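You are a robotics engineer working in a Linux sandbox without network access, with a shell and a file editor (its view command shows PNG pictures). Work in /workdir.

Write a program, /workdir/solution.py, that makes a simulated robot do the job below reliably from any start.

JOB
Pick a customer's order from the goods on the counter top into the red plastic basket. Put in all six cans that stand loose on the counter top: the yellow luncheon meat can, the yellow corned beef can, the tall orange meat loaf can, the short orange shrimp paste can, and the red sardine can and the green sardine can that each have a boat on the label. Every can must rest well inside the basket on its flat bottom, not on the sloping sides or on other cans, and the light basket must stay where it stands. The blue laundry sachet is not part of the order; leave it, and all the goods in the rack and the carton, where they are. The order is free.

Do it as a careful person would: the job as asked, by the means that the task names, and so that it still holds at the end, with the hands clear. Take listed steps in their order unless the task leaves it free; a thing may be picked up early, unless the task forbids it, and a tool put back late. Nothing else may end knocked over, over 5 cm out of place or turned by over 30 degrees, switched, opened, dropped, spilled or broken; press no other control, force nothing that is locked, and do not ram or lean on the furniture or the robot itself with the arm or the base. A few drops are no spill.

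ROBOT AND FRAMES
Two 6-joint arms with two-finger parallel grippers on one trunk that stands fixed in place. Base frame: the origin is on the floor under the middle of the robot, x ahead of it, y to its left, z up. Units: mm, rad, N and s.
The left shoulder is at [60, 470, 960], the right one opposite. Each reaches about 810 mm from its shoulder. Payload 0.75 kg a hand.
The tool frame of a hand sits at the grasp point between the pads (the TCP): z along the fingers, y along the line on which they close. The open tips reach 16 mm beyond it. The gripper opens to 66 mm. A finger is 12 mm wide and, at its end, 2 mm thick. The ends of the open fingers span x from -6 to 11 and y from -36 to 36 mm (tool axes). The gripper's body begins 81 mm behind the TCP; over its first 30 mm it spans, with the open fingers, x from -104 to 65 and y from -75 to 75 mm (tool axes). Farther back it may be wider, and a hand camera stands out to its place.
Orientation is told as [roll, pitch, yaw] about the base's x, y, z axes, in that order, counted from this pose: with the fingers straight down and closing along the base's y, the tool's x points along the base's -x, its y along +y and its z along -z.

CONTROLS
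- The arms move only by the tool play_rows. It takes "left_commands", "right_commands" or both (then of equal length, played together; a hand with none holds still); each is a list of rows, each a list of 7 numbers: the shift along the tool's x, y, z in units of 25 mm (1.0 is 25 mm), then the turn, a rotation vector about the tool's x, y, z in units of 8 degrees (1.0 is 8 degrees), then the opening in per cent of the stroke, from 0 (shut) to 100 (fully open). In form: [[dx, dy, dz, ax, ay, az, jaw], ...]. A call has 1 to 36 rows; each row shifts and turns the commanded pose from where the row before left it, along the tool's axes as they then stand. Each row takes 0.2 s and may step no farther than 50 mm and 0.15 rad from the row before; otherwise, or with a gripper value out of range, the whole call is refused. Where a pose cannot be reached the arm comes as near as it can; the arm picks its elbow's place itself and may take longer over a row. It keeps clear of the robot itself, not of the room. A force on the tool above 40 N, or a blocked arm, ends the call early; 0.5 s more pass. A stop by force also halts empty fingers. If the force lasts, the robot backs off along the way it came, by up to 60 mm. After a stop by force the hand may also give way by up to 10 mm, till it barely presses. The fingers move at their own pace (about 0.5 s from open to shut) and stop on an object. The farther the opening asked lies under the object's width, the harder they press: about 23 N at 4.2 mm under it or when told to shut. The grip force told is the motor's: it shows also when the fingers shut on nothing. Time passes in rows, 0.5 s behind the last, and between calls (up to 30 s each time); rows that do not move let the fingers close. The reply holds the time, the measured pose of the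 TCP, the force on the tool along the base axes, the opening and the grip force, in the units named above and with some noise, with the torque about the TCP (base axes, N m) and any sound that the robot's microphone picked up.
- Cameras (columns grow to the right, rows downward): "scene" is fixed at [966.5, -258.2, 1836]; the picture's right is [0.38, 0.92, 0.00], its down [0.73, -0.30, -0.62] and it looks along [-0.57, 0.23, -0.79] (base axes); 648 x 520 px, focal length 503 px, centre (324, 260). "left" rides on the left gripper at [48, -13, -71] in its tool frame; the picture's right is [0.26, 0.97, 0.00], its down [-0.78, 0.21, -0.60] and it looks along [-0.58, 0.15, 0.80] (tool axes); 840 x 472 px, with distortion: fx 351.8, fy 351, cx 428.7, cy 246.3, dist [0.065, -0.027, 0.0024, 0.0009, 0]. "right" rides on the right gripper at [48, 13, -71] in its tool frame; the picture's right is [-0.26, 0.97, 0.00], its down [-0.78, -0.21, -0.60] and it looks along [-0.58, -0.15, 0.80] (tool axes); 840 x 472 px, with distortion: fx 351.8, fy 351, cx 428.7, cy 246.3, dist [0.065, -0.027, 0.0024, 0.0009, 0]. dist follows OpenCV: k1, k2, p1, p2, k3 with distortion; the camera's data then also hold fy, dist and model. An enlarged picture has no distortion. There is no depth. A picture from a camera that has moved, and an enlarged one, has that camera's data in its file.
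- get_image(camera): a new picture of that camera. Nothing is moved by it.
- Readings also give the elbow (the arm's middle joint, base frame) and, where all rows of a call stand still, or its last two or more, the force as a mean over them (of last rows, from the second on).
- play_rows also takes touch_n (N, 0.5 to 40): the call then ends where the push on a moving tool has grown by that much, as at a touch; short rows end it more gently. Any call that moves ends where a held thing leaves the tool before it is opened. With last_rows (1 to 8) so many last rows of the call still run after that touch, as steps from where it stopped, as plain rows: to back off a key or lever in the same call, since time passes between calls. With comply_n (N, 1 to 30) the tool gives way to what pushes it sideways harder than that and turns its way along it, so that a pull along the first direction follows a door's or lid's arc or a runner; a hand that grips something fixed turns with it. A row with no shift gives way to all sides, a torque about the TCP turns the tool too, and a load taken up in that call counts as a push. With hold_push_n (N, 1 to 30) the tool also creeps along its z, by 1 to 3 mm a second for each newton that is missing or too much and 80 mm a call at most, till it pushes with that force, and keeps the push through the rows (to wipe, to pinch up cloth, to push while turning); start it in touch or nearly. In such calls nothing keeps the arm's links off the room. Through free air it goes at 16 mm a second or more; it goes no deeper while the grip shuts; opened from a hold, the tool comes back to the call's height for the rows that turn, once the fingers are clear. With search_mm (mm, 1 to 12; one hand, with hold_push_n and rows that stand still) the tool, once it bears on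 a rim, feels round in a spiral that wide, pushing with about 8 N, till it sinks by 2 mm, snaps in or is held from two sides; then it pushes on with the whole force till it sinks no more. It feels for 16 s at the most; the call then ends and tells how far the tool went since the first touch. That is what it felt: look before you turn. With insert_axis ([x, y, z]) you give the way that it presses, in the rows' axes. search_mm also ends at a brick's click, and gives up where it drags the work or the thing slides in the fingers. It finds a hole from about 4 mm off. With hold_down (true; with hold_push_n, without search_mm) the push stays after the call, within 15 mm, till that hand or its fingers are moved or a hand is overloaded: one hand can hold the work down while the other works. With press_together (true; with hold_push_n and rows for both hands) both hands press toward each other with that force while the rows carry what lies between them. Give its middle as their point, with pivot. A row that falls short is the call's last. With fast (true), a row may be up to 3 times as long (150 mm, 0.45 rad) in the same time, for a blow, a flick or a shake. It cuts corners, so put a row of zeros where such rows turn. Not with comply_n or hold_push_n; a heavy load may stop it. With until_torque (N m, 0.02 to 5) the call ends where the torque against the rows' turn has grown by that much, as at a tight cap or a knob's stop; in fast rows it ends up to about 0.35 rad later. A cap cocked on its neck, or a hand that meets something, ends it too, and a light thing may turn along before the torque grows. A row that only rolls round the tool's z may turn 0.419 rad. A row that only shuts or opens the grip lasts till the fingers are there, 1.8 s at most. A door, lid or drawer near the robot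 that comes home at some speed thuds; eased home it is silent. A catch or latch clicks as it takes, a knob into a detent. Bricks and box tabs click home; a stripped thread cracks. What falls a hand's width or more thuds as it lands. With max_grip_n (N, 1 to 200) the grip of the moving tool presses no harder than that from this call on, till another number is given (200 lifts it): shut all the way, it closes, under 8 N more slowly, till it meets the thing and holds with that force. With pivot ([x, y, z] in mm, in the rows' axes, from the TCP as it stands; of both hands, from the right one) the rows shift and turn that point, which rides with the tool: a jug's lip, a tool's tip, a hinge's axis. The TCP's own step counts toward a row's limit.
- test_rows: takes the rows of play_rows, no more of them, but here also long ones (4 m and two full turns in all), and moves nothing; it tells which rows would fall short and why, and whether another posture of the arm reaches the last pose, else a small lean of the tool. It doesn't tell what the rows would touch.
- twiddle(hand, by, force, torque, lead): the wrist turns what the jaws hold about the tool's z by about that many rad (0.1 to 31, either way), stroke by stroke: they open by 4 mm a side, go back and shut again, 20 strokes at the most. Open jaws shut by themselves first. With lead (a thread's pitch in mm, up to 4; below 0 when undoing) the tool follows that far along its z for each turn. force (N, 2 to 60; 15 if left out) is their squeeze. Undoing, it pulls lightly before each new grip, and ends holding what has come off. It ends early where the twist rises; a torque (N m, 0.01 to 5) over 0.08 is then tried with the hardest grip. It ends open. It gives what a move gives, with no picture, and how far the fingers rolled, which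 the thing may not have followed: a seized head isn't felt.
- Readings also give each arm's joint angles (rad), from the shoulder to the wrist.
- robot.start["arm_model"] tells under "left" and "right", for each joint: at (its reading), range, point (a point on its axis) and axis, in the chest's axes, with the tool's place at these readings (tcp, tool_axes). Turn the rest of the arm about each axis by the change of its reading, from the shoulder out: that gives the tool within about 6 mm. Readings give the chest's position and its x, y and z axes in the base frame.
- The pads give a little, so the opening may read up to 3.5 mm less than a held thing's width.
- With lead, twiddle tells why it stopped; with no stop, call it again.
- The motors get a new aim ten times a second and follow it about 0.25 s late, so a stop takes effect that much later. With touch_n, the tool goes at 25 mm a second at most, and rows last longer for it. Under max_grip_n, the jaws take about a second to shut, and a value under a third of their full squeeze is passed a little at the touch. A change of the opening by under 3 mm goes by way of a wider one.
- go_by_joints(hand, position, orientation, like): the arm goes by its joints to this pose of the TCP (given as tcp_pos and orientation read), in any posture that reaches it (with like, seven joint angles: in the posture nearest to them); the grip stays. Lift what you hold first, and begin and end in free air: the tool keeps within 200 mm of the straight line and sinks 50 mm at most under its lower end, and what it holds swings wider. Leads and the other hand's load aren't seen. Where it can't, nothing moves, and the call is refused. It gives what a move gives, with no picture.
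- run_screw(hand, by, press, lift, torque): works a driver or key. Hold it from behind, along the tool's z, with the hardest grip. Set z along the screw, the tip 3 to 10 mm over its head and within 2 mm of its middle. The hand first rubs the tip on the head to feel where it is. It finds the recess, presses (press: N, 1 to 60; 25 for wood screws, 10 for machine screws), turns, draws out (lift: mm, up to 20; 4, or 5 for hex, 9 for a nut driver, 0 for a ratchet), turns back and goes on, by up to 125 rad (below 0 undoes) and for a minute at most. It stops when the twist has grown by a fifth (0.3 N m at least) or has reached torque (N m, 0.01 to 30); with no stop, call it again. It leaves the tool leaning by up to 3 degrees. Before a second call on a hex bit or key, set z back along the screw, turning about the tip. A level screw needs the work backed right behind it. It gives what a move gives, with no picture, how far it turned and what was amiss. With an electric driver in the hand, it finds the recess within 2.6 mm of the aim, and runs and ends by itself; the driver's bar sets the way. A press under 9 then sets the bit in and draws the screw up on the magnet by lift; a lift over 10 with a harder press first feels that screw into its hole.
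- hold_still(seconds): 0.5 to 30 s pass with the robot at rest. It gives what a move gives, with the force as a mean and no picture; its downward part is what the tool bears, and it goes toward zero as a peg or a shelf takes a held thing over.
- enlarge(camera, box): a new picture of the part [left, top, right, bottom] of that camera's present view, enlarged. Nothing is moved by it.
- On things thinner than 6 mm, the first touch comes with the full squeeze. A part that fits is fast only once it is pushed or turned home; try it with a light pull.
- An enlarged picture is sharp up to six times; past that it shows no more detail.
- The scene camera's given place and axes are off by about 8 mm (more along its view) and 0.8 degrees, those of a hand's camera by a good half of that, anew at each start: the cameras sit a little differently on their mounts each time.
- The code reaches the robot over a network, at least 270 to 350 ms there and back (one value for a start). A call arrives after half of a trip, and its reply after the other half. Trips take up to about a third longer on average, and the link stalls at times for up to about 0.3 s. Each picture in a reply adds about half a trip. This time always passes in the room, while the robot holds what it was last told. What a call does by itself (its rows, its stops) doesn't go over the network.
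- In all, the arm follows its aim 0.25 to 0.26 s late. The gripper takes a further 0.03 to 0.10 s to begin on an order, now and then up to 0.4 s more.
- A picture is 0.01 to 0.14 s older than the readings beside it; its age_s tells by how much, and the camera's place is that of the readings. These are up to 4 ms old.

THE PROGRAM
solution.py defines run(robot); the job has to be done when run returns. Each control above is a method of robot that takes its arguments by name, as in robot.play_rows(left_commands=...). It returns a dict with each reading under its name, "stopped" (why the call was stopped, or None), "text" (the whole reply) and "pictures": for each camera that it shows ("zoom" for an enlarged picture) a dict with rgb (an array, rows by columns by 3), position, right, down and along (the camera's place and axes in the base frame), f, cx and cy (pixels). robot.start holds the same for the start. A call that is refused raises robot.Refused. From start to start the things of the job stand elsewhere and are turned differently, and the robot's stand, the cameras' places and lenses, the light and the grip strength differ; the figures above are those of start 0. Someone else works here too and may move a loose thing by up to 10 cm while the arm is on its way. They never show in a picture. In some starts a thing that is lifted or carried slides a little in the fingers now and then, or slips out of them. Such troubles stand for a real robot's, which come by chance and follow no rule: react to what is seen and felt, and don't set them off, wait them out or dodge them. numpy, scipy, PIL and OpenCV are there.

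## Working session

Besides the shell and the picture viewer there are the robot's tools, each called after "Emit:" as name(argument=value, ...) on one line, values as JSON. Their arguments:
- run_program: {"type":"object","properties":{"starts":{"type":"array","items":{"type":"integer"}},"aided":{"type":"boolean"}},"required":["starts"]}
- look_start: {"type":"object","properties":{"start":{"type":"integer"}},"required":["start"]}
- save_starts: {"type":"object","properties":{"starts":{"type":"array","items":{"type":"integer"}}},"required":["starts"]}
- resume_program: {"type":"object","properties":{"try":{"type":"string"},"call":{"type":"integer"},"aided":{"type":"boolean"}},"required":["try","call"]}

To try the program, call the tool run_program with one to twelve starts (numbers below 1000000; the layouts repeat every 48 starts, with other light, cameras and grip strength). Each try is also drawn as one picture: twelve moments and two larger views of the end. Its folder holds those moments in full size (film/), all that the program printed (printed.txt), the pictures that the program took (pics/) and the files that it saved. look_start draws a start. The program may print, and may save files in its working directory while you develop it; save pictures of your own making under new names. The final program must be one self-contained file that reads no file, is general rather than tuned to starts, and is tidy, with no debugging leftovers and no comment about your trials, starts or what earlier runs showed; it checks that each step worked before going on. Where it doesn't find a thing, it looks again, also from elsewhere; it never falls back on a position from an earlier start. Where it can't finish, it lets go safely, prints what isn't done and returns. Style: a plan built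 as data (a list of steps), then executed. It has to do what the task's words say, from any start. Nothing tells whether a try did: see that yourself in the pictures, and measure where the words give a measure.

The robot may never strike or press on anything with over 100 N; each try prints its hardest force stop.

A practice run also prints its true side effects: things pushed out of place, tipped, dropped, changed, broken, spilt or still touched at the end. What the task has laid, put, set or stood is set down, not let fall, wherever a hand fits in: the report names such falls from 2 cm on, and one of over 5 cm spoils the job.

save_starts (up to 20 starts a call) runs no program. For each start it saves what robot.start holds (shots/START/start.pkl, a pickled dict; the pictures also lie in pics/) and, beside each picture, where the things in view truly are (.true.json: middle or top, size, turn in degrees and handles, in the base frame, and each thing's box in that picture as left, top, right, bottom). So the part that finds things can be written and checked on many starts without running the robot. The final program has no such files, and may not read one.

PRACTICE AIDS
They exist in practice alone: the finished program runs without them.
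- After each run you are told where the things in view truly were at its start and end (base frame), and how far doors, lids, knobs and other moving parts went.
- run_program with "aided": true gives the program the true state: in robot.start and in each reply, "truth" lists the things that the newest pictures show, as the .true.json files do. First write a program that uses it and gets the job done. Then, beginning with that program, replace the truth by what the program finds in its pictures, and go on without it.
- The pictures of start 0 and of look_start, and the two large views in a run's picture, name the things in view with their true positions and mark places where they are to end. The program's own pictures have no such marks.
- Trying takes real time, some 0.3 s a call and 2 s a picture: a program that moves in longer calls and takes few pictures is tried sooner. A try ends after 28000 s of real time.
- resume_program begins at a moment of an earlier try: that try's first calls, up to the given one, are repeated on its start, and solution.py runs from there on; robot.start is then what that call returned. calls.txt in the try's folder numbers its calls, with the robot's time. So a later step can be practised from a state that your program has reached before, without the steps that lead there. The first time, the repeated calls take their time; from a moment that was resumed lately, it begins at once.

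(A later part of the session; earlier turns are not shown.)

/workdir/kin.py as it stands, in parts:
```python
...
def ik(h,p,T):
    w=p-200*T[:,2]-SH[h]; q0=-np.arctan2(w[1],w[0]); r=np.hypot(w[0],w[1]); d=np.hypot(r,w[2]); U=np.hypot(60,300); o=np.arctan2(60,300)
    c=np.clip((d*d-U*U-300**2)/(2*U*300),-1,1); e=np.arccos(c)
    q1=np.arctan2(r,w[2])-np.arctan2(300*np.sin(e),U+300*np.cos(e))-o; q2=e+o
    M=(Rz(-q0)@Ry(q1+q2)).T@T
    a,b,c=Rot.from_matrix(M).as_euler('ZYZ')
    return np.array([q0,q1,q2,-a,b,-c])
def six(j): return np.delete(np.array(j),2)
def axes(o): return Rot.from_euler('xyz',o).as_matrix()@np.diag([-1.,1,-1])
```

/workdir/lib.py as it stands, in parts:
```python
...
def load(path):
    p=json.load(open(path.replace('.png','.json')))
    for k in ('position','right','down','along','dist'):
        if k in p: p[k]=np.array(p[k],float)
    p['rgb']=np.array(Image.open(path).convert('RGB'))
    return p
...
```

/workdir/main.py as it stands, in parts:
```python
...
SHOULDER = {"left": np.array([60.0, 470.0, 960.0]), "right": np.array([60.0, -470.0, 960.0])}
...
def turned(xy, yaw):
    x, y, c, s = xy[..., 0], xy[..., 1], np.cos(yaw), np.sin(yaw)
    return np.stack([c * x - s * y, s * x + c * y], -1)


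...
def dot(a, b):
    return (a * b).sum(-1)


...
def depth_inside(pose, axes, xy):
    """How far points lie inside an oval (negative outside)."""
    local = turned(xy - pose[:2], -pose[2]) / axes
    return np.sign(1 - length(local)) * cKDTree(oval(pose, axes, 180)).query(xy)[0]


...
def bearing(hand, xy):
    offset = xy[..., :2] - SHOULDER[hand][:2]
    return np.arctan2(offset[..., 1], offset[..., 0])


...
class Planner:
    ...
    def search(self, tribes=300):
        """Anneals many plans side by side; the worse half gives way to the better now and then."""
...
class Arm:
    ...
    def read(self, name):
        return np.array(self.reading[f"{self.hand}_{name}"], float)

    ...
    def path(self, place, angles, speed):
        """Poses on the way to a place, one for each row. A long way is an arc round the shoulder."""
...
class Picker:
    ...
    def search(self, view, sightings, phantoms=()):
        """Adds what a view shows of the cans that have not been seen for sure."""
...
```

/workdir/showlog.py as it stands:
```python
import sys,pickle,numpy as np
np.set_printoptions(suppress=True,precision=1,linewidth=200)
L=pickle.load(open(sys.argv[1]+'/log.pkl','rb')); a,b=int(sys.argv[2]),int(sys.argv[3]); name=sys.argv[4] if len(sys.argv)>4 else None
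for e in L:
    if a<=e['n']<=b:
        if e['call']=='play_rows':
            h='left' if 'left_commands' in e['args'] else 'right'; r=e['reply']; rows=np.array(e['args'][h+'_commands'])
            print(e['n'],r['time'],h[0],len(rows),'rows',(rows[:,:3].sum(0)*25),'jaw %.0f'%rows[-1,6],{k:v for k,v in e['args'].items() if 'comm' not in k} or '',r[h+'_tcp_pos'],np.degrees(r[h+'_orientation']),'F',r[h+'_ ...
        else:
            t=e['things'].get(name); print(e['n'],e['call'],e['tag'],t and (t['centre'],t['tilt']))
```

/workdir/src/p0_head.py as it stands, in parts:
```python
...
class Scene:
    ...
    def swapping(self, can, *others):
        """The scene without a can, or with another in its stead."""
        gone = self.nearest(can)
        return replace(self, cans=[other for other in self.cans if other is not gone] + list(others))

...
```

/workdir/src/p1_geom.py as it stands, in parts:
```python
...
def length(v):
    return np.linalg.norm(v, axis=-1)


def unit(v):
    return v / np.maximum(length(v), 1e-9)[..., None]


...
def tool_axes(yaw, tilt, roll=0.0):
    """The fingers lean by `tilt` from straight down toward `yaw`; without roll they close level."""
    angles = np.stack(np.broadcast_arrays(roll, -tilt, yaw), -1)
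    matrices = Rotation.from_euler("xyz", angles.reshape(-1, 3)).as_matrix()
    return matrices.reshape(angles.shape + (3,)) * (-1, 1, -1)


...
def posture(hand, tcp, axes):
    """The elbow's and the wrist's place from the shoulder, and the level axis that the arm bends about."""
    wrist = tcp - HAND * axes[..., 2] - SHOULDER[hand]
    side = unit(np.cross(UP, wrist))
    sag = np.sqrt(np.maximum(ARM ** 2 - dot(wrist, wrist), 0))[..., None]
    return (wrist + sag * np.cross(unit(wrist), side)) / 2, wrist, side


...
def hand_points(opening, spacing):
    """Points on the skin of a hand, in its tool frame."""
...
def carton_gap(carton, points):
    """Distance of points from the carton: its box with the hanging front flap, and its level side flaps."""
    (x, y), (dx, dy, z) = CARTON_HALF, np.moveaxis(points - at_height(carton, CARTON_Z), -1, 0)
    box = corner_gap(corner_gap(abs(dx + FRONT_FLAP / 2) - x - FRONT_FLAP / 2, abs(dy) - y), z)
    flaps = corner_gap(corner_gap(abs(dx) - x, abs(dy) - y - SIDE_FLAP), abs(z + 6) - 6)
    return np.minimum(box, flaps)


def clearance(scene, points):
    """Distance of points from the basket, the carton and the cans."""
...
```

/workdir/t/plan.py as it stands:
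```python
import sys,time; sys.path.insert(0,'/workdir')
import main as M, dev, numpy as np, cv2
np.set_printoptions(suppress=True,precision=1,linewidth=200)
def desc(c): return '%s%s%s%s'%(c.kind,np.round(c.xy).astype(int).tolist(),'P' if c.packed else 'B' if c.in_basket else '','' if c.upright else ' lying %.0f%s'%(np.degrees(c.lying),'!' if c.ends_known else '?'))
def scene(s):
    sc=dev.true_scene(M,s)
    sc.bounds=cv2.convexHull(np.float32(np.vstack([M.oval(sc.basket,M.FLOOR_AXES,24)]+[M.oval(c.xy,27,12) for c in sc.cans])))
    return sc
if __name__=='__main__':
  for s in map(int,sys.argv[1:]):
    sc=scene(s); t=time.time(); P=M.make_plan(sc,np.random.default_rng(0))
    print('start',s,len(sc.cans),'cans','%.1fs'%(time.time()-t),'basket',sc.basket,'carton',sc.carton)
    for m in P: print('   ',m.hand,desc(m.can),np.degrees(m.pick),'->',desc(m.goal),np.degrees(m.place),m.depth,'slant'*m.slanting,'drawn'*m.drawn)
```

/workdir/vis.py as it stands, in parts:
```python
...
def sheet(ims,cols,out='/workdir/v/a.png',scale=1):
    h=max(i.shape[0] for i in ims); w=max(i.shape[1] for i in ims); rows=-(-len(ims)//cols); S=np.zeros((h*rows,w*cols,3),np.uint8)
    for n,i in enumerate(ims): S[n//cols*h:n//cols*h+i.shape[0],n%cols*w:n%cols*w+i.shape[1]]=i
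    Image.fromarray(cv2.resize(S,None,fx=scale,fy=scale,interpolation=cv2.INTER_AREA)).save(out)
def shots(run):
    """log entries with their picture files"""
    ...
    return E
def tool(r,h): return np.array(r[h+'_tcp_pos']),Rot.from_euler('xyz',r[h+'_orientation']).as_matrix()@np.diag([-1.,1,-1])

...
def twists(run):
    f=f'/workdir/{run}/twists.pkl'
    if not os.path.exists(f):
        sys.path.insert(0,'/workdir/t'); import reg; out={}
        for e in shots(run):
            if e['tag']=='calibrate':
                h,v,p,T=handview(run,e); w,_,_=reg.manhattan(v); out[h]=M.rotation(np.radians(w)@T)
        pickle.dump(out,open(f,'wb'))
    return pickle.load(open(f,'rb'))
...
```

```bash
cd /workdir && sed -n '/^MOVE 122/,/^SURVEY 161/p' runs/018_start0/notes.txt | cut -c1-220; python showlog.py runs/018_start0 138 146 | cut -c1-260; for s in 3 10 14 15; do echo "=== $s"; grep -E '^(END|FIX|!!|  look|   STOP|   SOUND)' runs/018_start$s/notes.txt | cut -c1-330; done; grep -h 'loc ' runs/018_start*/notes.txt | awk '{print $5}' | sort -n | head -20 | tr '\n' ' '
```

```text
MOVE 122 t239 right green[413, -213] [ 0. 53.  0.] -> green[538, 45]P [40. 53.  0.] depth 14.0  
   loc 124 d11 clear 0.70 moved [-0.9  1.1 -2.9] lid-tcp [  86.2   -0.7 -100.5] err [-2.4  0.9  0.1] ('seen-true', array([ 0.4, -1.5, -3.2]))
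   loc 129 d7 clear 0.77 moved [3.8 0.1 4.8] lid-tcp [ 15.    0.3 -23.7] err [ 0.2 -0.1  0.6] ('seen-true', array([ 6.1, -1.4,  1.7]))
   loc 131 d4 clear 0.79 moved [ 2.6 -1.7  1.6] lid-tcp [ 2.5 -2.  16.1] err [-0.2  0.3  0.1] ('seen-true', array([ 8.7, -2.8,  3.3]))
   shut 132 w 52.7 F [1.8 4.2 5.4]
   load 134 clear 0.80 foot moved [ 0.2 -2.4 -0.5] axis [0. 0. 0.]  err [1.2 0.8 1.7] w 52.7 ('true-read', array([-8.5,  1.2, -2.6]), 'tilt', 1)
   load 136 clear 0.74 foot moved [ 1.8 -1.7 -0.5] axis [-0.2 -0.  -0. ]  err [-0.9 -2.2 -2.6] w 52.7 ('true-read', array([-6.1, -3.5,  0.8]), 'tilt', 3)
   STOP 140 stopped in row 3 (right hand): the force on the tool passed its limit at 40 N (the readings are from after the stop); the commanded pose is now the measured one []
!! 142 Trouble: the green can landed on something.
   STOP 144 stopped in row 3 (right hand): the force on the tool passed its limit at 40 N (the readings are from after the stop); the commanded pose is now the measured one []
   load 148 clear 0.76 foot moved [-10.3  -0.5  -2.6] axis [ 7.1  0.1 -0.5] TAKEN err [-0.2  2.7  3.5] w 52.7 ('true-read', array([ 116.3,  326.2, -114.6]), 'tilt', 0)
   load 150 clear 0.80 foot moved [-0.6 -0.5 -0.1] axis [ 0.4  0.1 -0.1]  err [-0.7  2.5  2.5] w 52.7 ('true-read', array([106.2, 329. , -15.3]), 'tilt', 0)
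   open 151 place [ 423.3 -217.3  925.6] err [ 1.4  2.  10.5] F [-1.3  3.4 13. ]
SURVEY 161 t310 cpu98 red[533, 117]P e353; short[512, -14]P e4; green[414, -214] e345; orange[420, -307] e3; yellow[441, 423] e4; yellow[482, 262] e3 | scores [1.09, 1.06, 0.94, 0.92, 0.84, 0.82]
138 276.9 r 2 rows [5.6 1.6 9.2] jaw 0  [534.3, 40.3, 1090.5] [ -4.6 -53.   44.3] F [-22.5, -27.5, -13.6] 52.7 
139 278.7 r 4 rows [ 6.6 -1.8 -2.4] jaw 0  [535.1, 41.1, 1062.4] [ -3.4 -50.1  43.3] F [23.8, 30.2, 7.5] 52.7 
140 280.0 r 6 rows [41.9  0.6 35.1] jaw 0  [534.4, 41.1, 1053.2] [ -3.3 -49.7  43.3] F [-13.5, -15.6, -8.8] 52.7 stopped in row 3 (right hand): the force on the tool passed its limit at 40 N (the reading
141 go_by_joints  None
142 283.2 r 6 rows [ 5.7 -4.2 -3.3] jaw 0  [534.9, 40.6, 1044.3] [ -4.1 -53.6  44.5] F [19.0, 23.0, 13.0] 52.7 
143 284.9 r 4 rows [-29.3  -0.9 -19.2] jaw 0  [535.2, 37.9, 1071.0] [ -3.7 -50.2  43.7] F [-23.7, -26.7, -13.0] 52.7 
144 286.3 r 3 rows [-42.5  -3.8 -48.7] jaw 0  [533.6, 35.1, 1089.2] [ -4.2 -51.9  44. ] F [5.0, 6.2, 6.5] 52.7 stopped in row 3 (right hand): the force on the tool passed its limit at 40 N (the reading
145 go_by_joints  None
146 288.9 r 3 rows [-47.7  -3.6 -47. ] jaw 0  [532.9, 33.2, 1109.8] [ -4.2 -54.2  44. ] F [2.4, 2.2, -7.0] 52.7 
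=== 3
  look_at 11 [545.6 -57.7] left
  look_at 15 [545.6 -57.7] right
FIX 20 basket [527.6 -63.2] 348 (array([529., -63.]), -15.0) carton [712.4 355.5] [706. 350.] sachet [754.6 -97.9] shift [-18.   -5.5   2.9] drift {'left': array([-0.5,  1.5,  0. ]), 'right': array([ 0.5, -1.5,  0. ])} twist [array([-2.1, -0.6,  3.6]), array([ 0.5, -1.1,  1. ])]
  look_at 25 [637.9 146.8] None
END t592 calls 301 cpu 198 [('short', 14.5, 0, 923.0), ('yellow', 6.8, 0, 923.0), ('green', 12.0, 0, 923.0), ('red', 15.7, 0, 923.0), ('yellow', 18.9, 0, 923.0), ('orange', 34.7, 0, 923.0)]
=== 10
  look_at 11 [444.7  67.2] left
  look_at 15 [444.7  67.2] right
FIX 20 basket [442.9  72.7] 95 (array([445.,  73.]), 92.0) carton [755.5 457.1] [755. 450.] sachet [721.7  50. ] shift [-1.8  5.6 18.4] drift {'left': array([-0.7,  1.6,  0. ]), 'right': array([ 0.7, -1.6,  0. ])} twist [array([-1.9,  0. , -5. ]), array([ 1.3, -0.4, -4.2])]
  look_at 25 [358.5 270.3] None
  look_at 57 [363.3 270.2] None
  look_at 93 [363.1 270.2] None
  look_at 127 [363.6 269.2] None
  look_at 162 [363.5 269.9] None
  look_at 197 [363.2 270.1] None
  look_at 234 [363.4 269.5] None
END t524 calls 267 cpu 178 [('short', 10.2, 0, 923.0), ('yellow', 9.5, 0, 923.0), ('green', 13.0, 0, 923.0), ('red', 41.7, 0, 923.0), ('yellow', 13.9, 0, 923.0), ('orange', 17.9, 0, 923.0)]
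=== 14
  look_at 11 [375.4 138.3] left
  look_at 15 [375.4 138.3] right
FIX 20 basket [387.3 145.8] 100 (array([386., 145.]), 97.0) carton [712.1 353.5] [705. 350.] sachet [677.8  66.1] shift [11.9  7.4 -6.4] drift {'left': array([3.7, 2.8, 0. ]), 'right': array([-3.7, -2.8,  0. ])} twist [array([ 3.2, -1.8, -0.6]), array([ 1.3, -0.7,  0.5])]
  look_at 25 [435.9 503.3] None
END t532 calls 275 cpu 184 [('short', 8.6, 0, 923.0), ('yellow', 13.2, 0, 923.0), ('green', 12.9, 0, 923.0), ('red', 27.4, 0, 923.0), ('yellow', 11.7, 0, 923.0), ('orange', 14.9, 0, 923.0)]
=== 15
  look_at 11 [415.8 -22.8] left
  look_at 15 [415.8 -22.8] right
FIX 20 basket [414.2 -17.2] 196 (array([415., -16.]), -163.0) carton [663.1 402. ] [655. 400.] sachet [712.7 -57.5] shift [-1.6  5.7  4. ] drift {'left': array([-1. ,  0.9,  0. ]), 'right': array([ 1. , -0.9,  0. ])} twist [array([-1.1, -0.3,  2.8]), array([ 3.6, -1.1, -3.9])]
END t360 calls 185 cpu 124 [('short', 13.8, 0, 923.0), ('yellow', 18.2, 0, 923.0), ('green', 21.5, 0, 923.0), ('red', -225.3, 0, 920.0), ('yellow', 14.7, 0, 923.0), ('orange', 35.7, 0, 923.0)]
!! 185 Not done: the red can could not be stood in the basket.
0.56 0.56 0.56 0.56 0.57 0.58 0.59 0.59 0.60 0.60 0.60 0.60 0.60 0.61 0.61 0.62 0.62 0.62 0.62 0.62 
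```

```bash
cd /workdir && cat > t/hover.py <<'EOF'
import sys; sys.path.insert(0,'/workdir')
from vis import *
run=sys.argv[1]
E=[e for e in shots(run) if e['tag']=='load']
ims=[]
for e in E:
    h=list(e['pics'])[0]; p=np.array(e['reply'][h+'_tcp_pos']); b=e['things']['basket']
    if np.hypot(*(p[:2]-b['centre'][:2]))<130 and p[2]>1050:
        im=lib.load(e['file'])['rgb'].copy(); cv2.putText(im,str(e['n']),(5,25),0,0.8,(255,255,0),2); ims.append(im)
sheet(ims,3,scale=0.6)
EOF
python t/hover.py runs/018_start12
```

```text
(no output)
```

View /workdir/v/a.png

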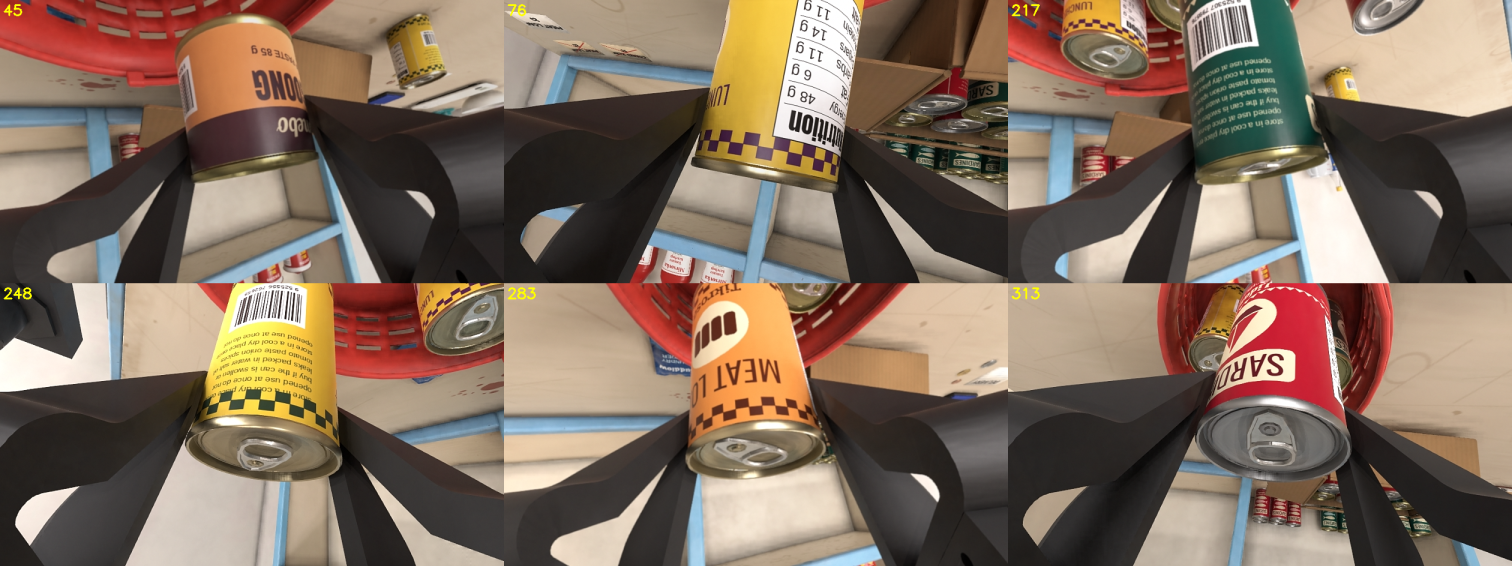

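```bash
cd /workdir && cat > t/jumps.py <<'EOF'
import sys,glob,pickle,numpy as np
np.set_printoptions(suppress=True,precision=1,linewidth=200)
for run in sys.argv[1:]:
    try: L=pickle.load(open(run+'/log.pkl','rb'))
    except Exception: continue
    last={}; rd={}; prev={}
    for e in L:
        rd.update(e['reply'])
        T={n:t for n,t in e['things'].items() if n!='carton'}
        if e.get('sachet'): T['sachet']=e['sachet']
        for n,t in T.items():
            c=np.array(t['centre'])
            if n in last and np.linalg.norm(c-last[n][0])>(4 if n!='basket' else 3):
                # was any hand near between?
                near=min((np.linalg.norm(np.array(x['reply'][h+'_tcp_pos'])-p) for x in L[max(last[n][1]-6,0):e['n']] for h in('left','right') if h+'_tcp_pos' in x['reply'] for p in (c,last[n][0])),default=999)
                if near>70 or n in('basket','sachet'): print(run,e['n'],n,last[n][0],'->',c,'near %.0f'%near)
            if n not in last or t is not last[n][2]: last[n]=(c,e['n'],t)
EOF
python t/jumps.py runs/01[2-8]* | head -40
```

```text
runs/015_start19 88 basket [513.  58. 963.] -> [514.  61. 963.] near 184
runs/015_start19 238 shrimp paste can [524.  -1. 950.] -> [520. -11. 950.] near 98
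runs/015_start19 238 luncheon meat can [598. 101. 967.] -> [603. 107. 967.] near 87
runs/015_start19 239 meat loaf can [529.  61. 950.] -> [511.  68. 950.] near 75
runs/015_start19 290 meat loaf can [511.  68. 950.] -> [516.  65. 949.] near 112
runs/015_start19 293 meat loaf can [515.  65. 950.] -> [510.  64. 950.] near 105
runs/015_start19 314 corned beef can [ 534.  135. 1004.] -> [556. 133. 999.] near 143
runs/015_start19 314 meat loaf can [510.  64. 950.] -> [518.  62. 950.] near 97
runs/015_start19 318 shrimp paste can [515. -12. 950.] -> [518. -15. 950.] near 82
runs/015_start4 137 green [578.  29. 967.] -> [583.  37. 967.] near 83
```

```bash
cd /workdir && python - <<'EOF'
import pickle,numpy as np
S=pickle.load(open('shots/15/start.pkl','rb'))
for j in S['arm_model']['left']['joints'] if 'joints' in S['arm_model']['left'] else [S['arm_model']['left']]: print(j)
EOF
cat kin.py | head -60; ls runs/018_start15/film
```

```text
{'at': [0.00227, -0.29897, 0.0, 1.44618, -0.00227, 2.00102, 0.00157], 'range': [[-3.05433, 3.05433], [-1.81514, 1.22173], [0.0, 0.0], [0.03491, 3.10669], [-3.05433, 3.05433], [-1.8326, 2.19911], [-3.05433, 3.05433]], 'point': [[60.0, 470.0, -48.1], [60.0, 470.0, 0.0], [60.0, 470.0, 0.0], [28.5, 470.1, 304.2], [210.8, 469.7, 386.4], [302.0, 469.5, 427.5], [301.3, 469.7, 322.8]], 'axis': [[0.0, 0.0, -1.0], [0.0023, 1.0, 0.0], [0.0, 0.0, 0.0], [0.0023, 1.0, 0.0], [-0.9116, 0.0021, -0.411], [0.0013, 1.0, 0.0021], [0.0067, -0.0021, 1.0]], 'slides': [False, False, False, False, False, False, False], 'tcp': [300.8, 469.9, 227.8], 'tool_axes': [[-1.0, -0.0011, 0.0059], [-0.0011, 1.0, 0.0021], [-0.0059, 0.0021, -1.0]]}
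import numpy as np
from scipy.spatial.transform import Rotation as Rot
SH={'left':np.array([60,470,960.]),'right':np.array([60,-470,960.])}
def Ry(a): return Rot.from_rotvec([0,a,0]).as_matrix()
def Rz(a): return Rot.from_rotvec([0,0,a]).as_matrix()
def fk(h,q):
    A=Rz(-q[0])@Ry(q[1]); e=SH[h]+A@[60,0,300]; B=A@Ry(q[2]); w=e+B@[0,0,300]
    T=B@Rz(-q[3])@Ry(q[4])@Rz(-q[5]); return w+200*T[:,2],T
def ik(h,p,T):
    w=p-200*T[:,2]-SH[h]; q0=-np.arctan2(w[1],w[0]); r=np.hypot(w[0],w[1]); d=np.hypot(r,w[2]); U=np.hypot(60,300); o=np.arctan2(60,300)
    c=np.clip((d*d-U*U-300**2)/(2*U*300),-1,1); e=np.arccos(c)
    q1=np.arctan2(r,w[2])-np.arctan2(300*np.sin(e),U+300*np.cos(e))-o; q2=e+o
    M=(Rz(-q0)@Ry(q1+q2)).T@T
    a,b,c=Rot.from_matrix(M).as_euler('ZYZ')
    return np.array([q0,q1,q2,-a,b,-c])
def six(j): return np.delete(np.array(j),2)
def axes(o): return Rot.from_euler('xyz',o).as_matrix()@np.diag([-1.,1,-1])
00_0s.png
01_24s.png
02_45s.png
03_90s.png
04_113s.png
05_135s.png
06_163s.png
07_196s.png
08_237s.png
09_284s.png
10_337s.png
11_363s.png
```

Emit:
look_start(start=15)

```text
time: 0.0
left_tcp_pos: [300.8, 470.0, 1187.6]
left_orientation: [0.002, 0.005, 0.002]
left_contact_force: [-0.2, -0.1, 0.4]
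left_moment: [0.0, 0.02, -0.03]
left_grip_width: 66.0
left_finger_force: 0.1
left_joint angles: [0.002, -0.298, 0.0, 1.447, -0.002, 2.002, 0.002]
left_elbow: [31.6, 469.7, 1264.0]
right_tcp_pos: [264.3, -119.9, 1192.0]
right_orientation: [-0.009, 0.004, 0.002]
right_contact_force: [0.7, 0.9, 1.1]
right_moment: [-0.04, 0.03, 0.01]
right_grip_width: 65.8
right_finger_force: 0.1
right_joint angles: [1.042, 0.361, 0.0, 0.599, 0.0, 2.192, 1.04]
right_elbow: [141.4, -328.0, 1219.9]
chest position: [0.1, -0.0, 960.0]
chest axes: [[1.0, -0.0002, 0.0], [0.0002, 1.0, 0.0], [0.0, 0.0, 1.0]]
pictures: runs/019_start15/pics/000_scene.png, runs/019_start15/pics/000_right.png, runs/019_start15/pics/000_left.png
```

View /workdir/runs/019_start15/pics/000_scene.png

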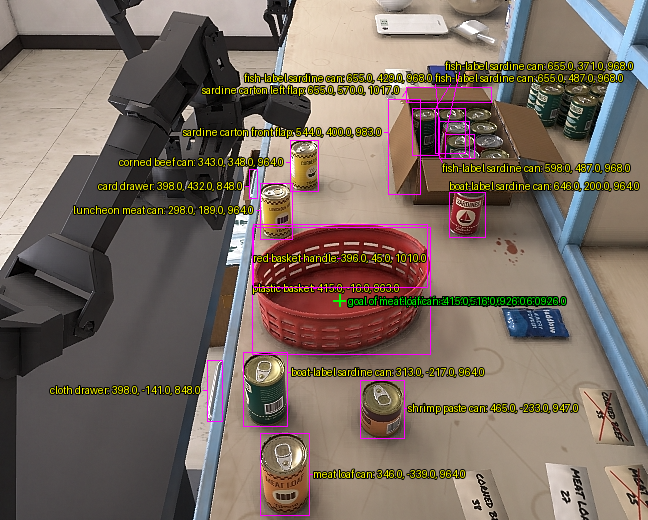

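View /workdir/runs/018_start7/film.png

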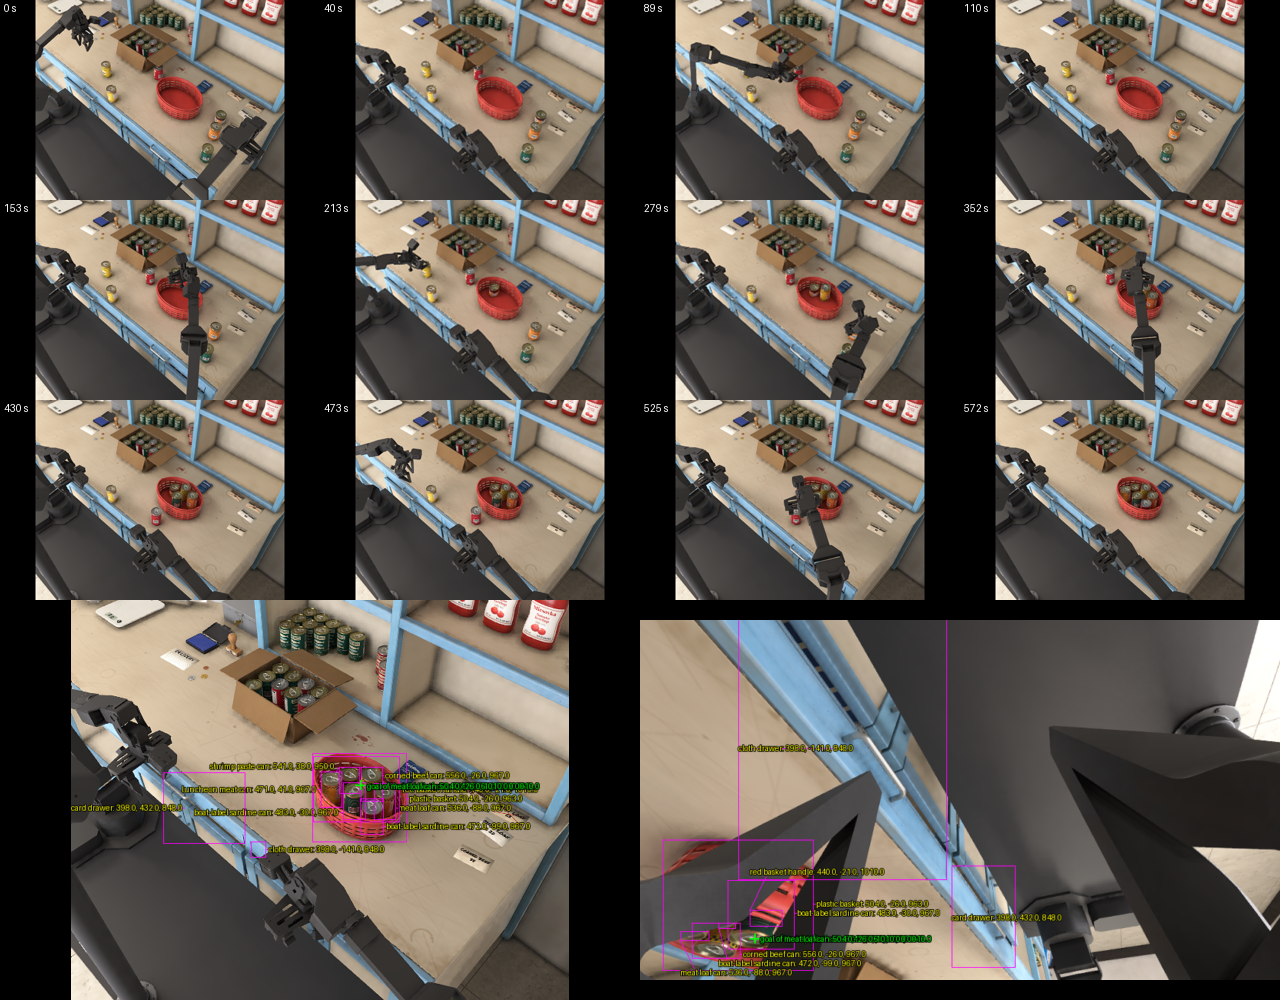

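```bash
cd /workdir && cat > t/deep.py <<'EOF'
import sys; sys.path.insert(0,'/workdir/t')
from plan import *
sc=scene(15); can=[c for c in sc.cans if c.kind=='red'][0]; sc=sc.swapping(can); sc.cans=[]
pts=M.hand_points(66.0,6.0); out=[]
for yaw in range(-30,71,10):
  for tilt in range(50,96,5):
    for roll in (-20,0,20):
      A=M.tool_axes(*np.radians([yaw,tilt,roll]))
      for depth in range(14,66,6):
        for short in (0,6,11):
            tcp=can.lid-depth*M.UP-short*M.unit(A[:,2]*(1,1,0))
            el,wr,side=M.posture('left',tcp,A); span=M.length(wr)
            if span>594: continue
            fa=M.unit(wr-el); hinge=M.unit(np.cross(fa,A[:,2]))
            skin=tcp+pts@A.T; ground=skin[:,2].min()-920
            if ground<3: continue
            way=skin-np.array([0,25,55,90])[:,None,None]*A[:,2]
            cg=M.carton_gap(sc.carton,way).min(); og=M.clearance(M.replace(sc,carton=None),way).min()
            out.append((min(cg,og,ground),yaw,tilt,roll,depth,short,span,cg,og,ground,M.dot(fa,A[:,2]),M.dot(hinge,side)))
out=np.array(sorted(out,reverse=True)); np.set_printoptions(precision=2)
print('gap yaw tilt roll depth short span carton other ground bend hinge'); print(out[:25]); print(out[out[:,3]==0][:12]); print(out[(out[:,-1]>-0.2)][:12])
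EOF
OMP_NUM_THREADS=1 python t/deep.py
```

```text
gap yaw tilt roll depth short span carton other ground bend hinge
[[ -2.6    0.    75.     0.    38.    11.   471.63  -2.6   34.43   3.8    0.81  -0.32]
 [ -2.64  30.    75.   -20.    32.    11.   493.32  -2.64   0.26   6.38   0.69  -0.13]
 [ -3.27  30.    80.   -20.    26.    11.   490.88  -3.27   0.32   6.65   0.65  -0.24]
 [ -3.33  10.    75.     0.    38.    11.   495.19  -3.33   0.52   3.8    0.69  -0.1 ]
 [ -3.35  50.    70.   -20.    38.    11.   555.26  -2.49  -3.35   6.47   0.39   0.24]
 [ -3.39  20.    75.   -20.    32.    11.   470.05  -3.39  34.84   6.38   0.81  -0.35]
 [ -3.39  20.    75.     0.    38.    11.   524.    -2.44  -3.39   3.8    0.54   0.06]
 [ -3.45  40.    70.     0.    44.    11.   592.86  -0.95  -3.45   4.99   0.15   0.33]
 [ -3.46  60.    70.   -20.    38.    11.   588.88  -0.97  -3.46   6.47   0.18   0.31]
 [ -3.46  60.    80.   -20.    26.     6.   589.43  -2.98  -3.46   6.65   0.15   0.15]
 [ -3.47  60.    70.   -20.    38.     6.   589.64  -1.3   -3.47   6.47   0.18   0.31]
 [ -3.47  60.    65.   -20.    44.    11.   588.64  -2.91  -3.47   6.9    0.19   0.39]
 [ -3.48  40.    80.   -20.    26.    11.   520.32  -3.26  -3.48   6.65   0.5   -0.06]
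 [ -3.48  60.    75.   -20.    32.     6.   589.61  -2.57  -3.48   6.38   0.16   0.23]
 [ -3.48  30.    75.     0.    38.    11.   556.44  -1.42  -3.48   3.8    0.36   0.17]
 [ -3.48  60.    80.   -20.    26.    11.   588.81  -2.56  -3.48   6.65   0.14   0.15]
 [ -3.48  50.    75.   -20.    32.     6.   555.92  -3.    -3.48   6.38   0.37   0.15]
 [ -3.48  60.    75.   -20.    32.    11.   588.94  -1.3   -3.48   6.38   0.16   0.23]
 [ -3.49  40.    80.   -20.    26.     6.   522.77  -3.27  -3.49   6.65   0.51  -0.06]
 [ -3.49  50.    80.   -20.    26.     6.   555.01  -3.27  -3.49   6.65   0.34   0.06]
 [ -3.49  50.    75.   -20.    32.    11.   554.33  -1.3   -3.49   6.38   0.36   0.15]
 [ -3.49  40.    75.   -20.    32.    11.   521.96  -2.57  -3.49   6.38   0.54   0.04]
 [ -3.49  50.    80.   -20.    26.    11.   553.48  -3.25  -3.49   6.65   0.33   0.06]
 [ -3.49  40.    75.     0.    38.    11.   591.01  -0.01  -3.49   3.8    0.15   0.25]
 [ -3.49  40.    75.     0.    38.     6.   591.64  -1.09  -3.49   3.8    0.15   0.25]]
[[ -2.6    0.    75.     0.    38.    11.   471.63  -2.6   34.43   3.8    0.81  -0.32]
 [ -3.33  10.    75.     0.    38.    11.   495.19  -3.33   0.52   3.8    0.69  -0.1 ]
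 [ -3.39  20.    75.     0.    38.    11.   524.    -2.44  -3.39   3.8    0.54   0.06]
 [ -3.45  40.    70.     0.    44.    11.   592.86  -0.95  -3.45   4.99   0.15   0.33]
 [ -3.48  30.    75.     0.    38.    11.   556.44  -1.42  -3.48   3.8    0.36   0.17]
 [ -3.49  40.    75.     0.    38.    11.   591.01  -0.01  -3.49   3.8    0.15   0.25]
 [ -3.49  40.    75.     0.    38.     6.   591.64  -1.09  -3.49   3.8    0.15   0.25]
 [ -3.5   40.    70.     0.    44.     6.   593.53  -2.9   -3.5    4.99   0.16   0.33]
 [ -3.74  40.    75.     0.    32.    11.   591.67  -3.74  -3.49   9.8    0.14   0.25]
 [ -3.88  30.    70.     0.    44.    11.   559.32  -3.88  -3.44   4.99   0.37   0.27]
 [ -3.89  20.    60.     0.    56.    11.   538.29  -3.89   1.36   8.21   0.58   0.42]
 [ -3.98  40.    75.     0.    38.     0.   592.44  -3.98  -3.48   3.8    0.16   0.25]]
[[ -2.64  30.    75.   -20.    32.    11.   493.32  -2.64   0.26   6.38   0.69  -0.13]
 [ -3.33  10.    75.     0.    38.    11.   495.19  -3.33   0.52   3.8    0.69  -0.1 ]
 [ -3.35  50.    70.   -20.    38.    11.   555.26  -2.49  -3.35   6.47   0.39   0.24]
 [ -3.39  20.    75.     0.    38.    11.   524.    -2.44  -3.39   3.8    0.54   0.06]
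 [ -3.45  40.    70.     0.    44.    11.   592.86  -0.95  -3.45   4.99   0.15   0.33]
 [ -3.46  60.    70.   -20.    38.    11.   588.88  -0.97  -3.46   6.47   0.18   0.31]
 [ -3.46  60.    80.   -20.    26.     6.   589.43  -2.98  -3.46   6.65   0.15   0.15]
 [ -3.47  60.    70.   -20.    38.     6.   589.64  -1.3   -3.47   6.47   0.18   0.31]
 [ -3.47  60.    65.   -20.    44.    11.   588.64  -2.91  -3.47   6.9    0.19   0.39]
 [ -3.48  40.    80.   -20.    26.    11.   520.32  -3.26  -3.48   6.65   0.5   -0.06]
 [ -3.48  60.    75.   -20.    32.     6.   589.61  -2.57  -3.48   6.38   0.16   0.23]
 [ -3.48  30.    75.     0.    38.    11.   556.44  -1.42  -3.48   3.8    0.36   0.17]]
```

```bash
cd /workdir && cat > t/joints.py <<'EOF'
import sys,pickle,numpy as np; sys.path.insert(0,'/workdir')
import kin
from scipy.spatial.transform import Rotation as Rot
np.set_printoptions(suppress=True,precision=1,linewidth=220)
def trace(run):
    L=pickle.load(open(run+'/log.pkl','rb')); cmd={}
    for e in L:
        r=e['reply']
        if e['call']=='go_by_joints':
            h=e['args']['hand']; cmd[h]=(np.array(e['args']['position']),kin.axes(e['args']['orientation']))
        elif e['call']=='play_rows':
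            h='left' if 'left_commands' in e['args'] else 'right'
            if h not in cmd: continue
            p,T=cmd[h]
            for row in e['args'][h+'_commands']:
                p=p+T@np.array(row[:3])*25; T=T@Rot.from_rotvec(np.radians(8)*np.array(row[3:6])).as_matrix()
            cmd[h]=p,T
        else: continue
        yield e,h,cmd[h],kin.ik(h,*cmd[h]),kin.six(r[h+'_joint angles'])
if __name__=='__main__':
  for e,h,c,qc,q in trace(sys.argv[1]):
    r=e['reply']
    if int(sys.argv[2])<=e['n']<=int(sys.argv[3]): print(e['n'],e['call'][:4],h[0],'cmd',c[0],'tcp',np.array(r[h+'_tcp_pos']),'q',np.degrees(q),'q-cmd',np.degrees(q-qc),'F',r[h+'_contact_force'],'STOP' if r['stopped'] else '')
EOF
python t/joints.py runs/018_start0 132 152; echo; python t/joints.py runs/018_start0 174 186;  echo; python t/joints.py runs/016_start4 77 90
```

```text
132 play r cmd [ 415.8 -215.1  996.1] tcp [ 416.1 -214.9  993.8] q [ 52.5   0.5 118.  -63.8  45.4  91.6] q-cmd [ 105.2    0.4   -0.2 -127.8   -0.2  183.5] F [1.8, 4.2, 5.4] 
133 play r cmd [ 413.2 -218.5 1133.2] tcp [ 417.2 -215.1 1111. ] q [ 52.2  -6.3 102.4 -48.5  57.2  67.8] q-cmd [104.9   2.3   0.7 -97.7  -0.7 136.2] F [0.7, 0.6, -11.7] 
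135 play r cmd [ 530.9   35.5 1117.7] tcp [ 531.8   35.  1105.5] q [ 49.5  41.2  33.9 -11.4  52.2  10.6] q-cmd [ 99.1   1.   -0.2 -22.7   0.9  21. ] F [3.5, 3.8, 5.0] 
138 play r cmd [ 533.5   39.2 1107.8] tcp [ 534.3   40.3 1090.5] q [ 49.6  42.9  33.4 -11.3  51.7  10.3] q-cmd [ 99.2   1.3   0.2 -22.5   0.5  20.8] F [-22.5, -27.5, -13.6] 
139 play r cmd [ 531.    34.5 1104.2] tcp [ 535.1   41.1 1062.4] q [ 49.4  44.2  34.9 -10.4  51.6  10.5] q-cmd [ 98.7   4.1  -1.3 -21.1   0.9  20.9] F [23.8, 30.2, 7.5] 
140 play r cmd [ 534.6   35.9 1049.7] tcp [ 534.4   41.1 1053.2] q [ 49.4  43.8  37.2 -10.4  50.2  10.6] q-cmd [ 98.5   5.1 -11.9 -23.2  10.7  24. ] F [-13.5, -15.6, -8.8] STOP
141 go_b r cmd [ 534.4   41.1 1053.2] tcp [ 534.6   41.1 1045.9] q [ 49.4  44.3  37.2 -10.4  50.5  10.6] q-cmd [ 98.8   0.7  -0.3 -20.8   0.4  21.3] F [1.9, 3.0, 5.1] 
142 play r cmd [ 534.4   35.8 1051.2] tcp [ 534.9   40.6 1044.3] q [ 49.4  39.9  48.  -12.6  39.6  12.7] q-cmd [ 98.5   1.3  -1.1 -25.4   0.1  26.1] F [19.0, 23.0, 13.0] 
143 play r cmd [ 536.4   38.1 1086.3] tcp [ 535.2   37.9 1071. ] q [49.2 43.8 34.  -9.9 52.8  9.5] q-cmd [ 98.4   0.6   0.9 -20.2   0.4  19.3] F [-23.7, -26.7, -13.0] 
144 play r cmd [ 526.6   27.9 1149.6] tcp [ 533.6   35.1 1089.2] q [ 49.2  42.   34.7 -10.4  52.2   9.6] q-cmd [ 98.6   4.5   0.5 -21.5   0.9  19.8] F [5.0, 6.2, 6.5] STOP
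145 go_b r cmd [ 533.6   35.1 1089.2] tcp [ 534.    35.6 1074.4] q [ 49.2  42.9  35.  -10.3  52.7   9.6] q-cmd [ 98.4   1.1   0.1 -20.8   0.6  19.4] F [-17.2, -20.3, -9.8] 
146 play r cmd [ 526.7   27.9 1155.6] tcp [ 532.9   33.2 1109.8] q [ 49.2  40.7  34.3 -10.7  51.7   9.7] q-cmd [ 98.6   3.2   0.8 -21.8   0.4  19.8] F [2.4, 2.2, -7.0] 
147 play r cmd [ 414.8 -221.6 1125.8] tcp [ 418.6 -215.5 1110.8] q [ 51.3  -5.7 100.6 -45.2  58.2  65.1] q-cmd [102.7   2.4  -0.5 -91.3  -0.1 130.5] F [12.0, 11.9, 2.7] 
149 play r cmd [ 429.3 -219.3 1013.6] tcp [ 428.8 -217.5 1011.5] q [ 49.8   0.  113.6 -56.3  45.6  82. ] q-cmd [  99.5    0.6   -0.6 -113.6    0.3  164.7] F [0.4, 3.7, 5.6] 
151 play r cmd [ 429.9 -219.   992.6] tcp [ 430.  -218.   998.6] q [ 49.8   0.9 115.8 -60.5  43.5  86.8] q-cmd [  99.5   -0.4   -0.5 -121.3    0.3  174.4] F [-1.3, 3.4, 13.0] 
152 play r cmd [ 429.9 -219.   992.6] tcp [ 429.2 -218.6  991.7] q [ 49.8   1.5 116.2 -60.7  43.4  87.7] q-cmd [  99.5    0.2   -0.1 -121.5    0.1  175.3] F [-0.1, 2.3, 5.8] 

174 play r cmd [ 414.3 -302.9 1128.3] tcp [ 414.7 -303.5 1109.6] q [ 16.4 -22.3 118.1  29.5  37.2 -41.9] q-cmd [ 32.8   1.4   1.1  59.3   0.1 -83.6] F [1.3, 0.2, -11.7] 
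176 play r cmd [ 532.3   39.2 1122.4] tcp [ 532.8   39.4 1104.7] q [ 49.7  41.6  33.9 -11.4  50.8  10.5] q-cmd [ 99.4   0.9   0.7 -23.2   0.5  21.3] F [-20.2, -25.5, -12.1] 
179 play r cmd [ 533.4   40.4 1110.9] tcp [ 534.8   42.  1094. ] q [ 49.8  43.4  32.1 -11.5  52.   10.7] q-cmd [ 99.5   1.8  -1.1 -23.    1.3  21.4] F [-22.4, -28.0, -13.8] 
180 play r cmd [ 529.6   35.4 1107.5] tcp [ 532.5   40.6 1067. ] q [ 49.8  41.8  39.3 -11.9  48.1  11.9] q-cmd [ 99.4   3.8  -1.2 -23.9   1.7  23.7] F [-12.0, -13.1, -4.1] STOP
181 go_b r cmd [ 532.5   40.6 1067. ] tcp [ 533.2   41.3 1056.5] q [ 49.8  42.6  39.4 -11.9  48.2  11.9] q-cmd [ 99.5   1.1  -0.4 -23.8   0.4  23.9] F [-1.2, -1.1, 1.1] 
182 play r cmd [ 534.7   41.7 1028. ] tcp [ 533.4   41.4 1017.9] q [ 49.7  40.9  50.5 -14.3  37.9  14.9] q-cmd [ 99.3   0.6   0.3 -28.6   0.4  29.9] F [4.7, 5.6, 6.2] 
184 play r cmd [ 536.5   42.5 1001.3] tcp [534.5  42.6 995.4] q [ 49.7  41.5  53.9 -15.9  33.5  16.7] q-cmd [ 99.2   0.3   0.2 -31.7   0.3  33.5] F [3.9, 5.2, 7.2] 
185 play r cmd [ 536.5   42.5 1001.3] tcp [534.6  42.7 995.4] q [ 49.7  41.5  53.9 -15.9  33.4  16.7] q-cmd [ 99.2   0.3   0.2 -31.7   0.2  33.5] F [2.4, 2.7, 2.4] 
186 play r cmd [ 536.8   42.7 1079.9] tcp [ 534.5   42.1 1067.1] q [ 49.7  42.3  38.6 -11.9  47.9  11.6] q-cmd [ 99.2  -0.4   2.8 -23.3  -1.1  22.6] F [-20.9, -26.2, -11.0] 

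77 play l cmd [ 574.7   -7.4 1126.8] tcp [ 575.8   -5.1 1110.3] q [ 47.2  42.3  33.8 -21.8  48.5  22.7] q-cmd [-0.2  0.6  0.7  0.4  0.9 -0.2] F [-14.6, 17.4, -6.5] 
80 play l cmd [ 576.4  -11.6 1102.4] tcp [ 578.2  -10.3 1088.7] q [ 47.3  43.3  35.8 -22.5  46.4  23.7] q-cmd [-0.2  0.5  1.2 -0.1 -0.3  0.1] F [-15.9, 19.8, -7.9] 
81 play l cmd [ 578.9  -13.2 1077.2] tcp [ 578.5  -14.1 1067.7] q [ 47.3  45.5  34.4 -20.8  47.8  22.7] q-cmd [ 0.1  0.6  0.3  0.2  0.  -0.2] F [2.4, -3.5, 6.3] 
82 play l cmd [ 578.3   -7.7 1054.6] tcp [ 577.9  -12.9 1055.5] q [ 47.2  44.6  38.1 -21.5  45.7  24. ] q-cmd [  0.3   4.3 -10.3   4.6   9.3  -5.7] F [-19.7, 21.9, -8.9] STOP
83 go_b l cmd [ 577.9  -12.9 1055.5] tcp [ 578.3  -12.6 1046.2] q [ 47.2  45.3  38.  -21.5  46.1  24. ] q-cmd [-0.   0.9 -0.4  0.1  0.6 -0. ] F [3.2, -3.0, 5.1] 
84 play l cmd [ 578.8   -8.2 1049.7] tcp [ 577.3  -12.2 1036.9] q [ 47.2  44.5  41.5 -22.2  43.6  25. ] q-cmd [ 0.3  3.9 -6.9  3.9  7.2 -4.8] F [-18.4, 20.9, -8.2] STOP
85 go_b l cmd [ 577.3  -12.2 1036.9] tcp [ 577.7  -12.5 1028.4] q [ 47.2  45.1  41.5 -22.1  43.8  25. ] q-cmd [-0.   0.8 -0.2  0.1  0.2 -0. ] F [1.4, -1.8, 3.5] 
86 play l cmd [ 578.3   -7.7 1055.4] tcp [ 579.1  -11.2 1007.2] q [ 47.1  44.1  48.2 -25.8  37.2  29.5] q-cmd [ 0.2  3.9 -0.2  0.3  0.8 -0.2] F [24.3, -28.5, 1.2] 
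88 play l cmd [ 582.8  -11.1 1003.5] tcp [ 582.   -13.4 1002.8] q [ 47.   44.2  49.8 -28.   34.   31.4] q-cmd [ 0.2  0.4 -0.5 -0.4 -0.1 -0.2] F [6.8, -10.2, 10.2] 
89 play l cmd [ 582.8  -11.1 1003.5] tcp [581.3 -12.4 994. ] q [ 47.   44.6  50.1 -27.6  34.4  31.6] q-cmd [ 0.2  0.8 -0.2  0.   0.3 -0. ] F [5.0, -6.5, 6.1] 
90 play l cmd [ 578.2   -6.1 1118.2] tcp [ 581.3  -11.2 1083.1] q [ 46.9  44.9  33.4 -20.7  47.6  22.2] q-cmd [ 0.   3.  -0.5  0.5  0.7 -0.6] F [-5.5, 5.4, -8.5] 
```

```bash
cd /workdir && cat > t/place.py <<'EOF'
import sys,re,pickle,numpy as np; sys.path.insert(0,'/workdir')
import main as M
np.set_printoptions(suppress=True,precision=1,linewidth=200)
rows=[]
for run in sys.argv[1:]:
    L=pickle.load(open(run+'/log.pkl','rb')); N=open(run+'/notes.txt').read().split('\n'); move=None
    for l in N:
        if l.startswith('FIX'): b=np.array(re.search(r'basket \[([^\]]*)\]',l).group(1).split(),float); byaw=float(re.search(r'basket \[[^\]]*\] (\S+)',l).group(1))
        if l.startswith('MOVE'):
            m=re.search(r'(left|right) .* -> (\w+)\[(-?\d+), (-?\d+)\]P \[([^\]]*)\]',l); move=m and (m.group(1),m.group(2),np.array(m.group(3,4),float),np.array(m.group(5).split(),float)); read=None
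        if l.startswith('!!'): move=None
        if l.startswith('   open') and move: read=np.array(re.search(r'place \[([^\]]*)\]',l).group(1).split(),float)
        if l.startswith('SURVEY') and move:
            T=L[int(l.split()[1])-1]['truth'] or []; T=[t for e in L[int(l.split()[1])-5:int(l.split()[1])] for t in e['truth'] or []]
            C=np.array([t['centre'] for t in T if t['name'].endswith(' can')]); B=[t for t in T if t['name']=='plastic basket'][0]
            c=C[M.length(C[:,:2]-move[2]).argmin()][:2]; tb=np.array([*B['centre'][:2],np.radians(B['yaw'])])
            e=(c-tb[:2])-(move[2]-b); planned=M.depth_inside(np.r_[b,np.radians(byaw)],M.FLOOR_AXES,move[2])-27; got=M.depth_inside(tb,M.FLOOR_AXES,c)-27
            br=M.bearing(move[0],move[2]); s=1 if move[0]=='left' else -1
            rows.append((s,move[3][1],s*(move[3][0]-np.degrees(br)),M.length(move[2]-M.SHOULDER[move[0]][:2]),*M.turned(e,-br)*(1,s),planned,got,*M.turned(read[:2]-move[2],-br)*(1,s)))
            if len(sys.argv)<4: print(run,move[0],move[1],np.array(rows[-1]))
            move=None
R=np.array(rows); print('n',len(R),'radial/tangential error mean',R[:,4:6].mean(0),'sd',R[:,4:6].std(0),'max',M.length(R[:,4:6]).max().round(1)); print('read miss mean',R[:,8:].mean(0),'sd',R[:,8:].std(0))
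print('planned wall',np.sort(R[:,6])[:12],'\ngot',np.sort(R[:,7])[:12])
X=np.c_[np.ones(len(R)),(R[:,1]-35)/20,R[:,2]/30,(R[:,3]-650)/50]; co=np.linalg.lstsq(X,R[:,4:6],rcond=None)[0]; print(co.T,(R[:,4:6]-X@co).std(0))
EOF
python t/place.py runs/016_start4 runs/018_*
```

```text
n 53 radial/tangential error mean [-0.8  0.1] sd [2.7 4.7] max 15.0
read miss mean [1.1 1.9] sd [1.9 2.3]
planned wall [ 9.1  9.3 10.1 10.1 10.5 10.6 10.6 10.8 11.2 11.4 11.4 11.5] 
got [ 4.4  4.8  6.4  6.8  7.6  7.8  9.1  9.4  9.5 10.2 10.3 11.4]
[[-1.1  1.4 -1.  -0.7]
 [-0.4  3.  -1.6 -1.2]] [2.5 4.3]
```

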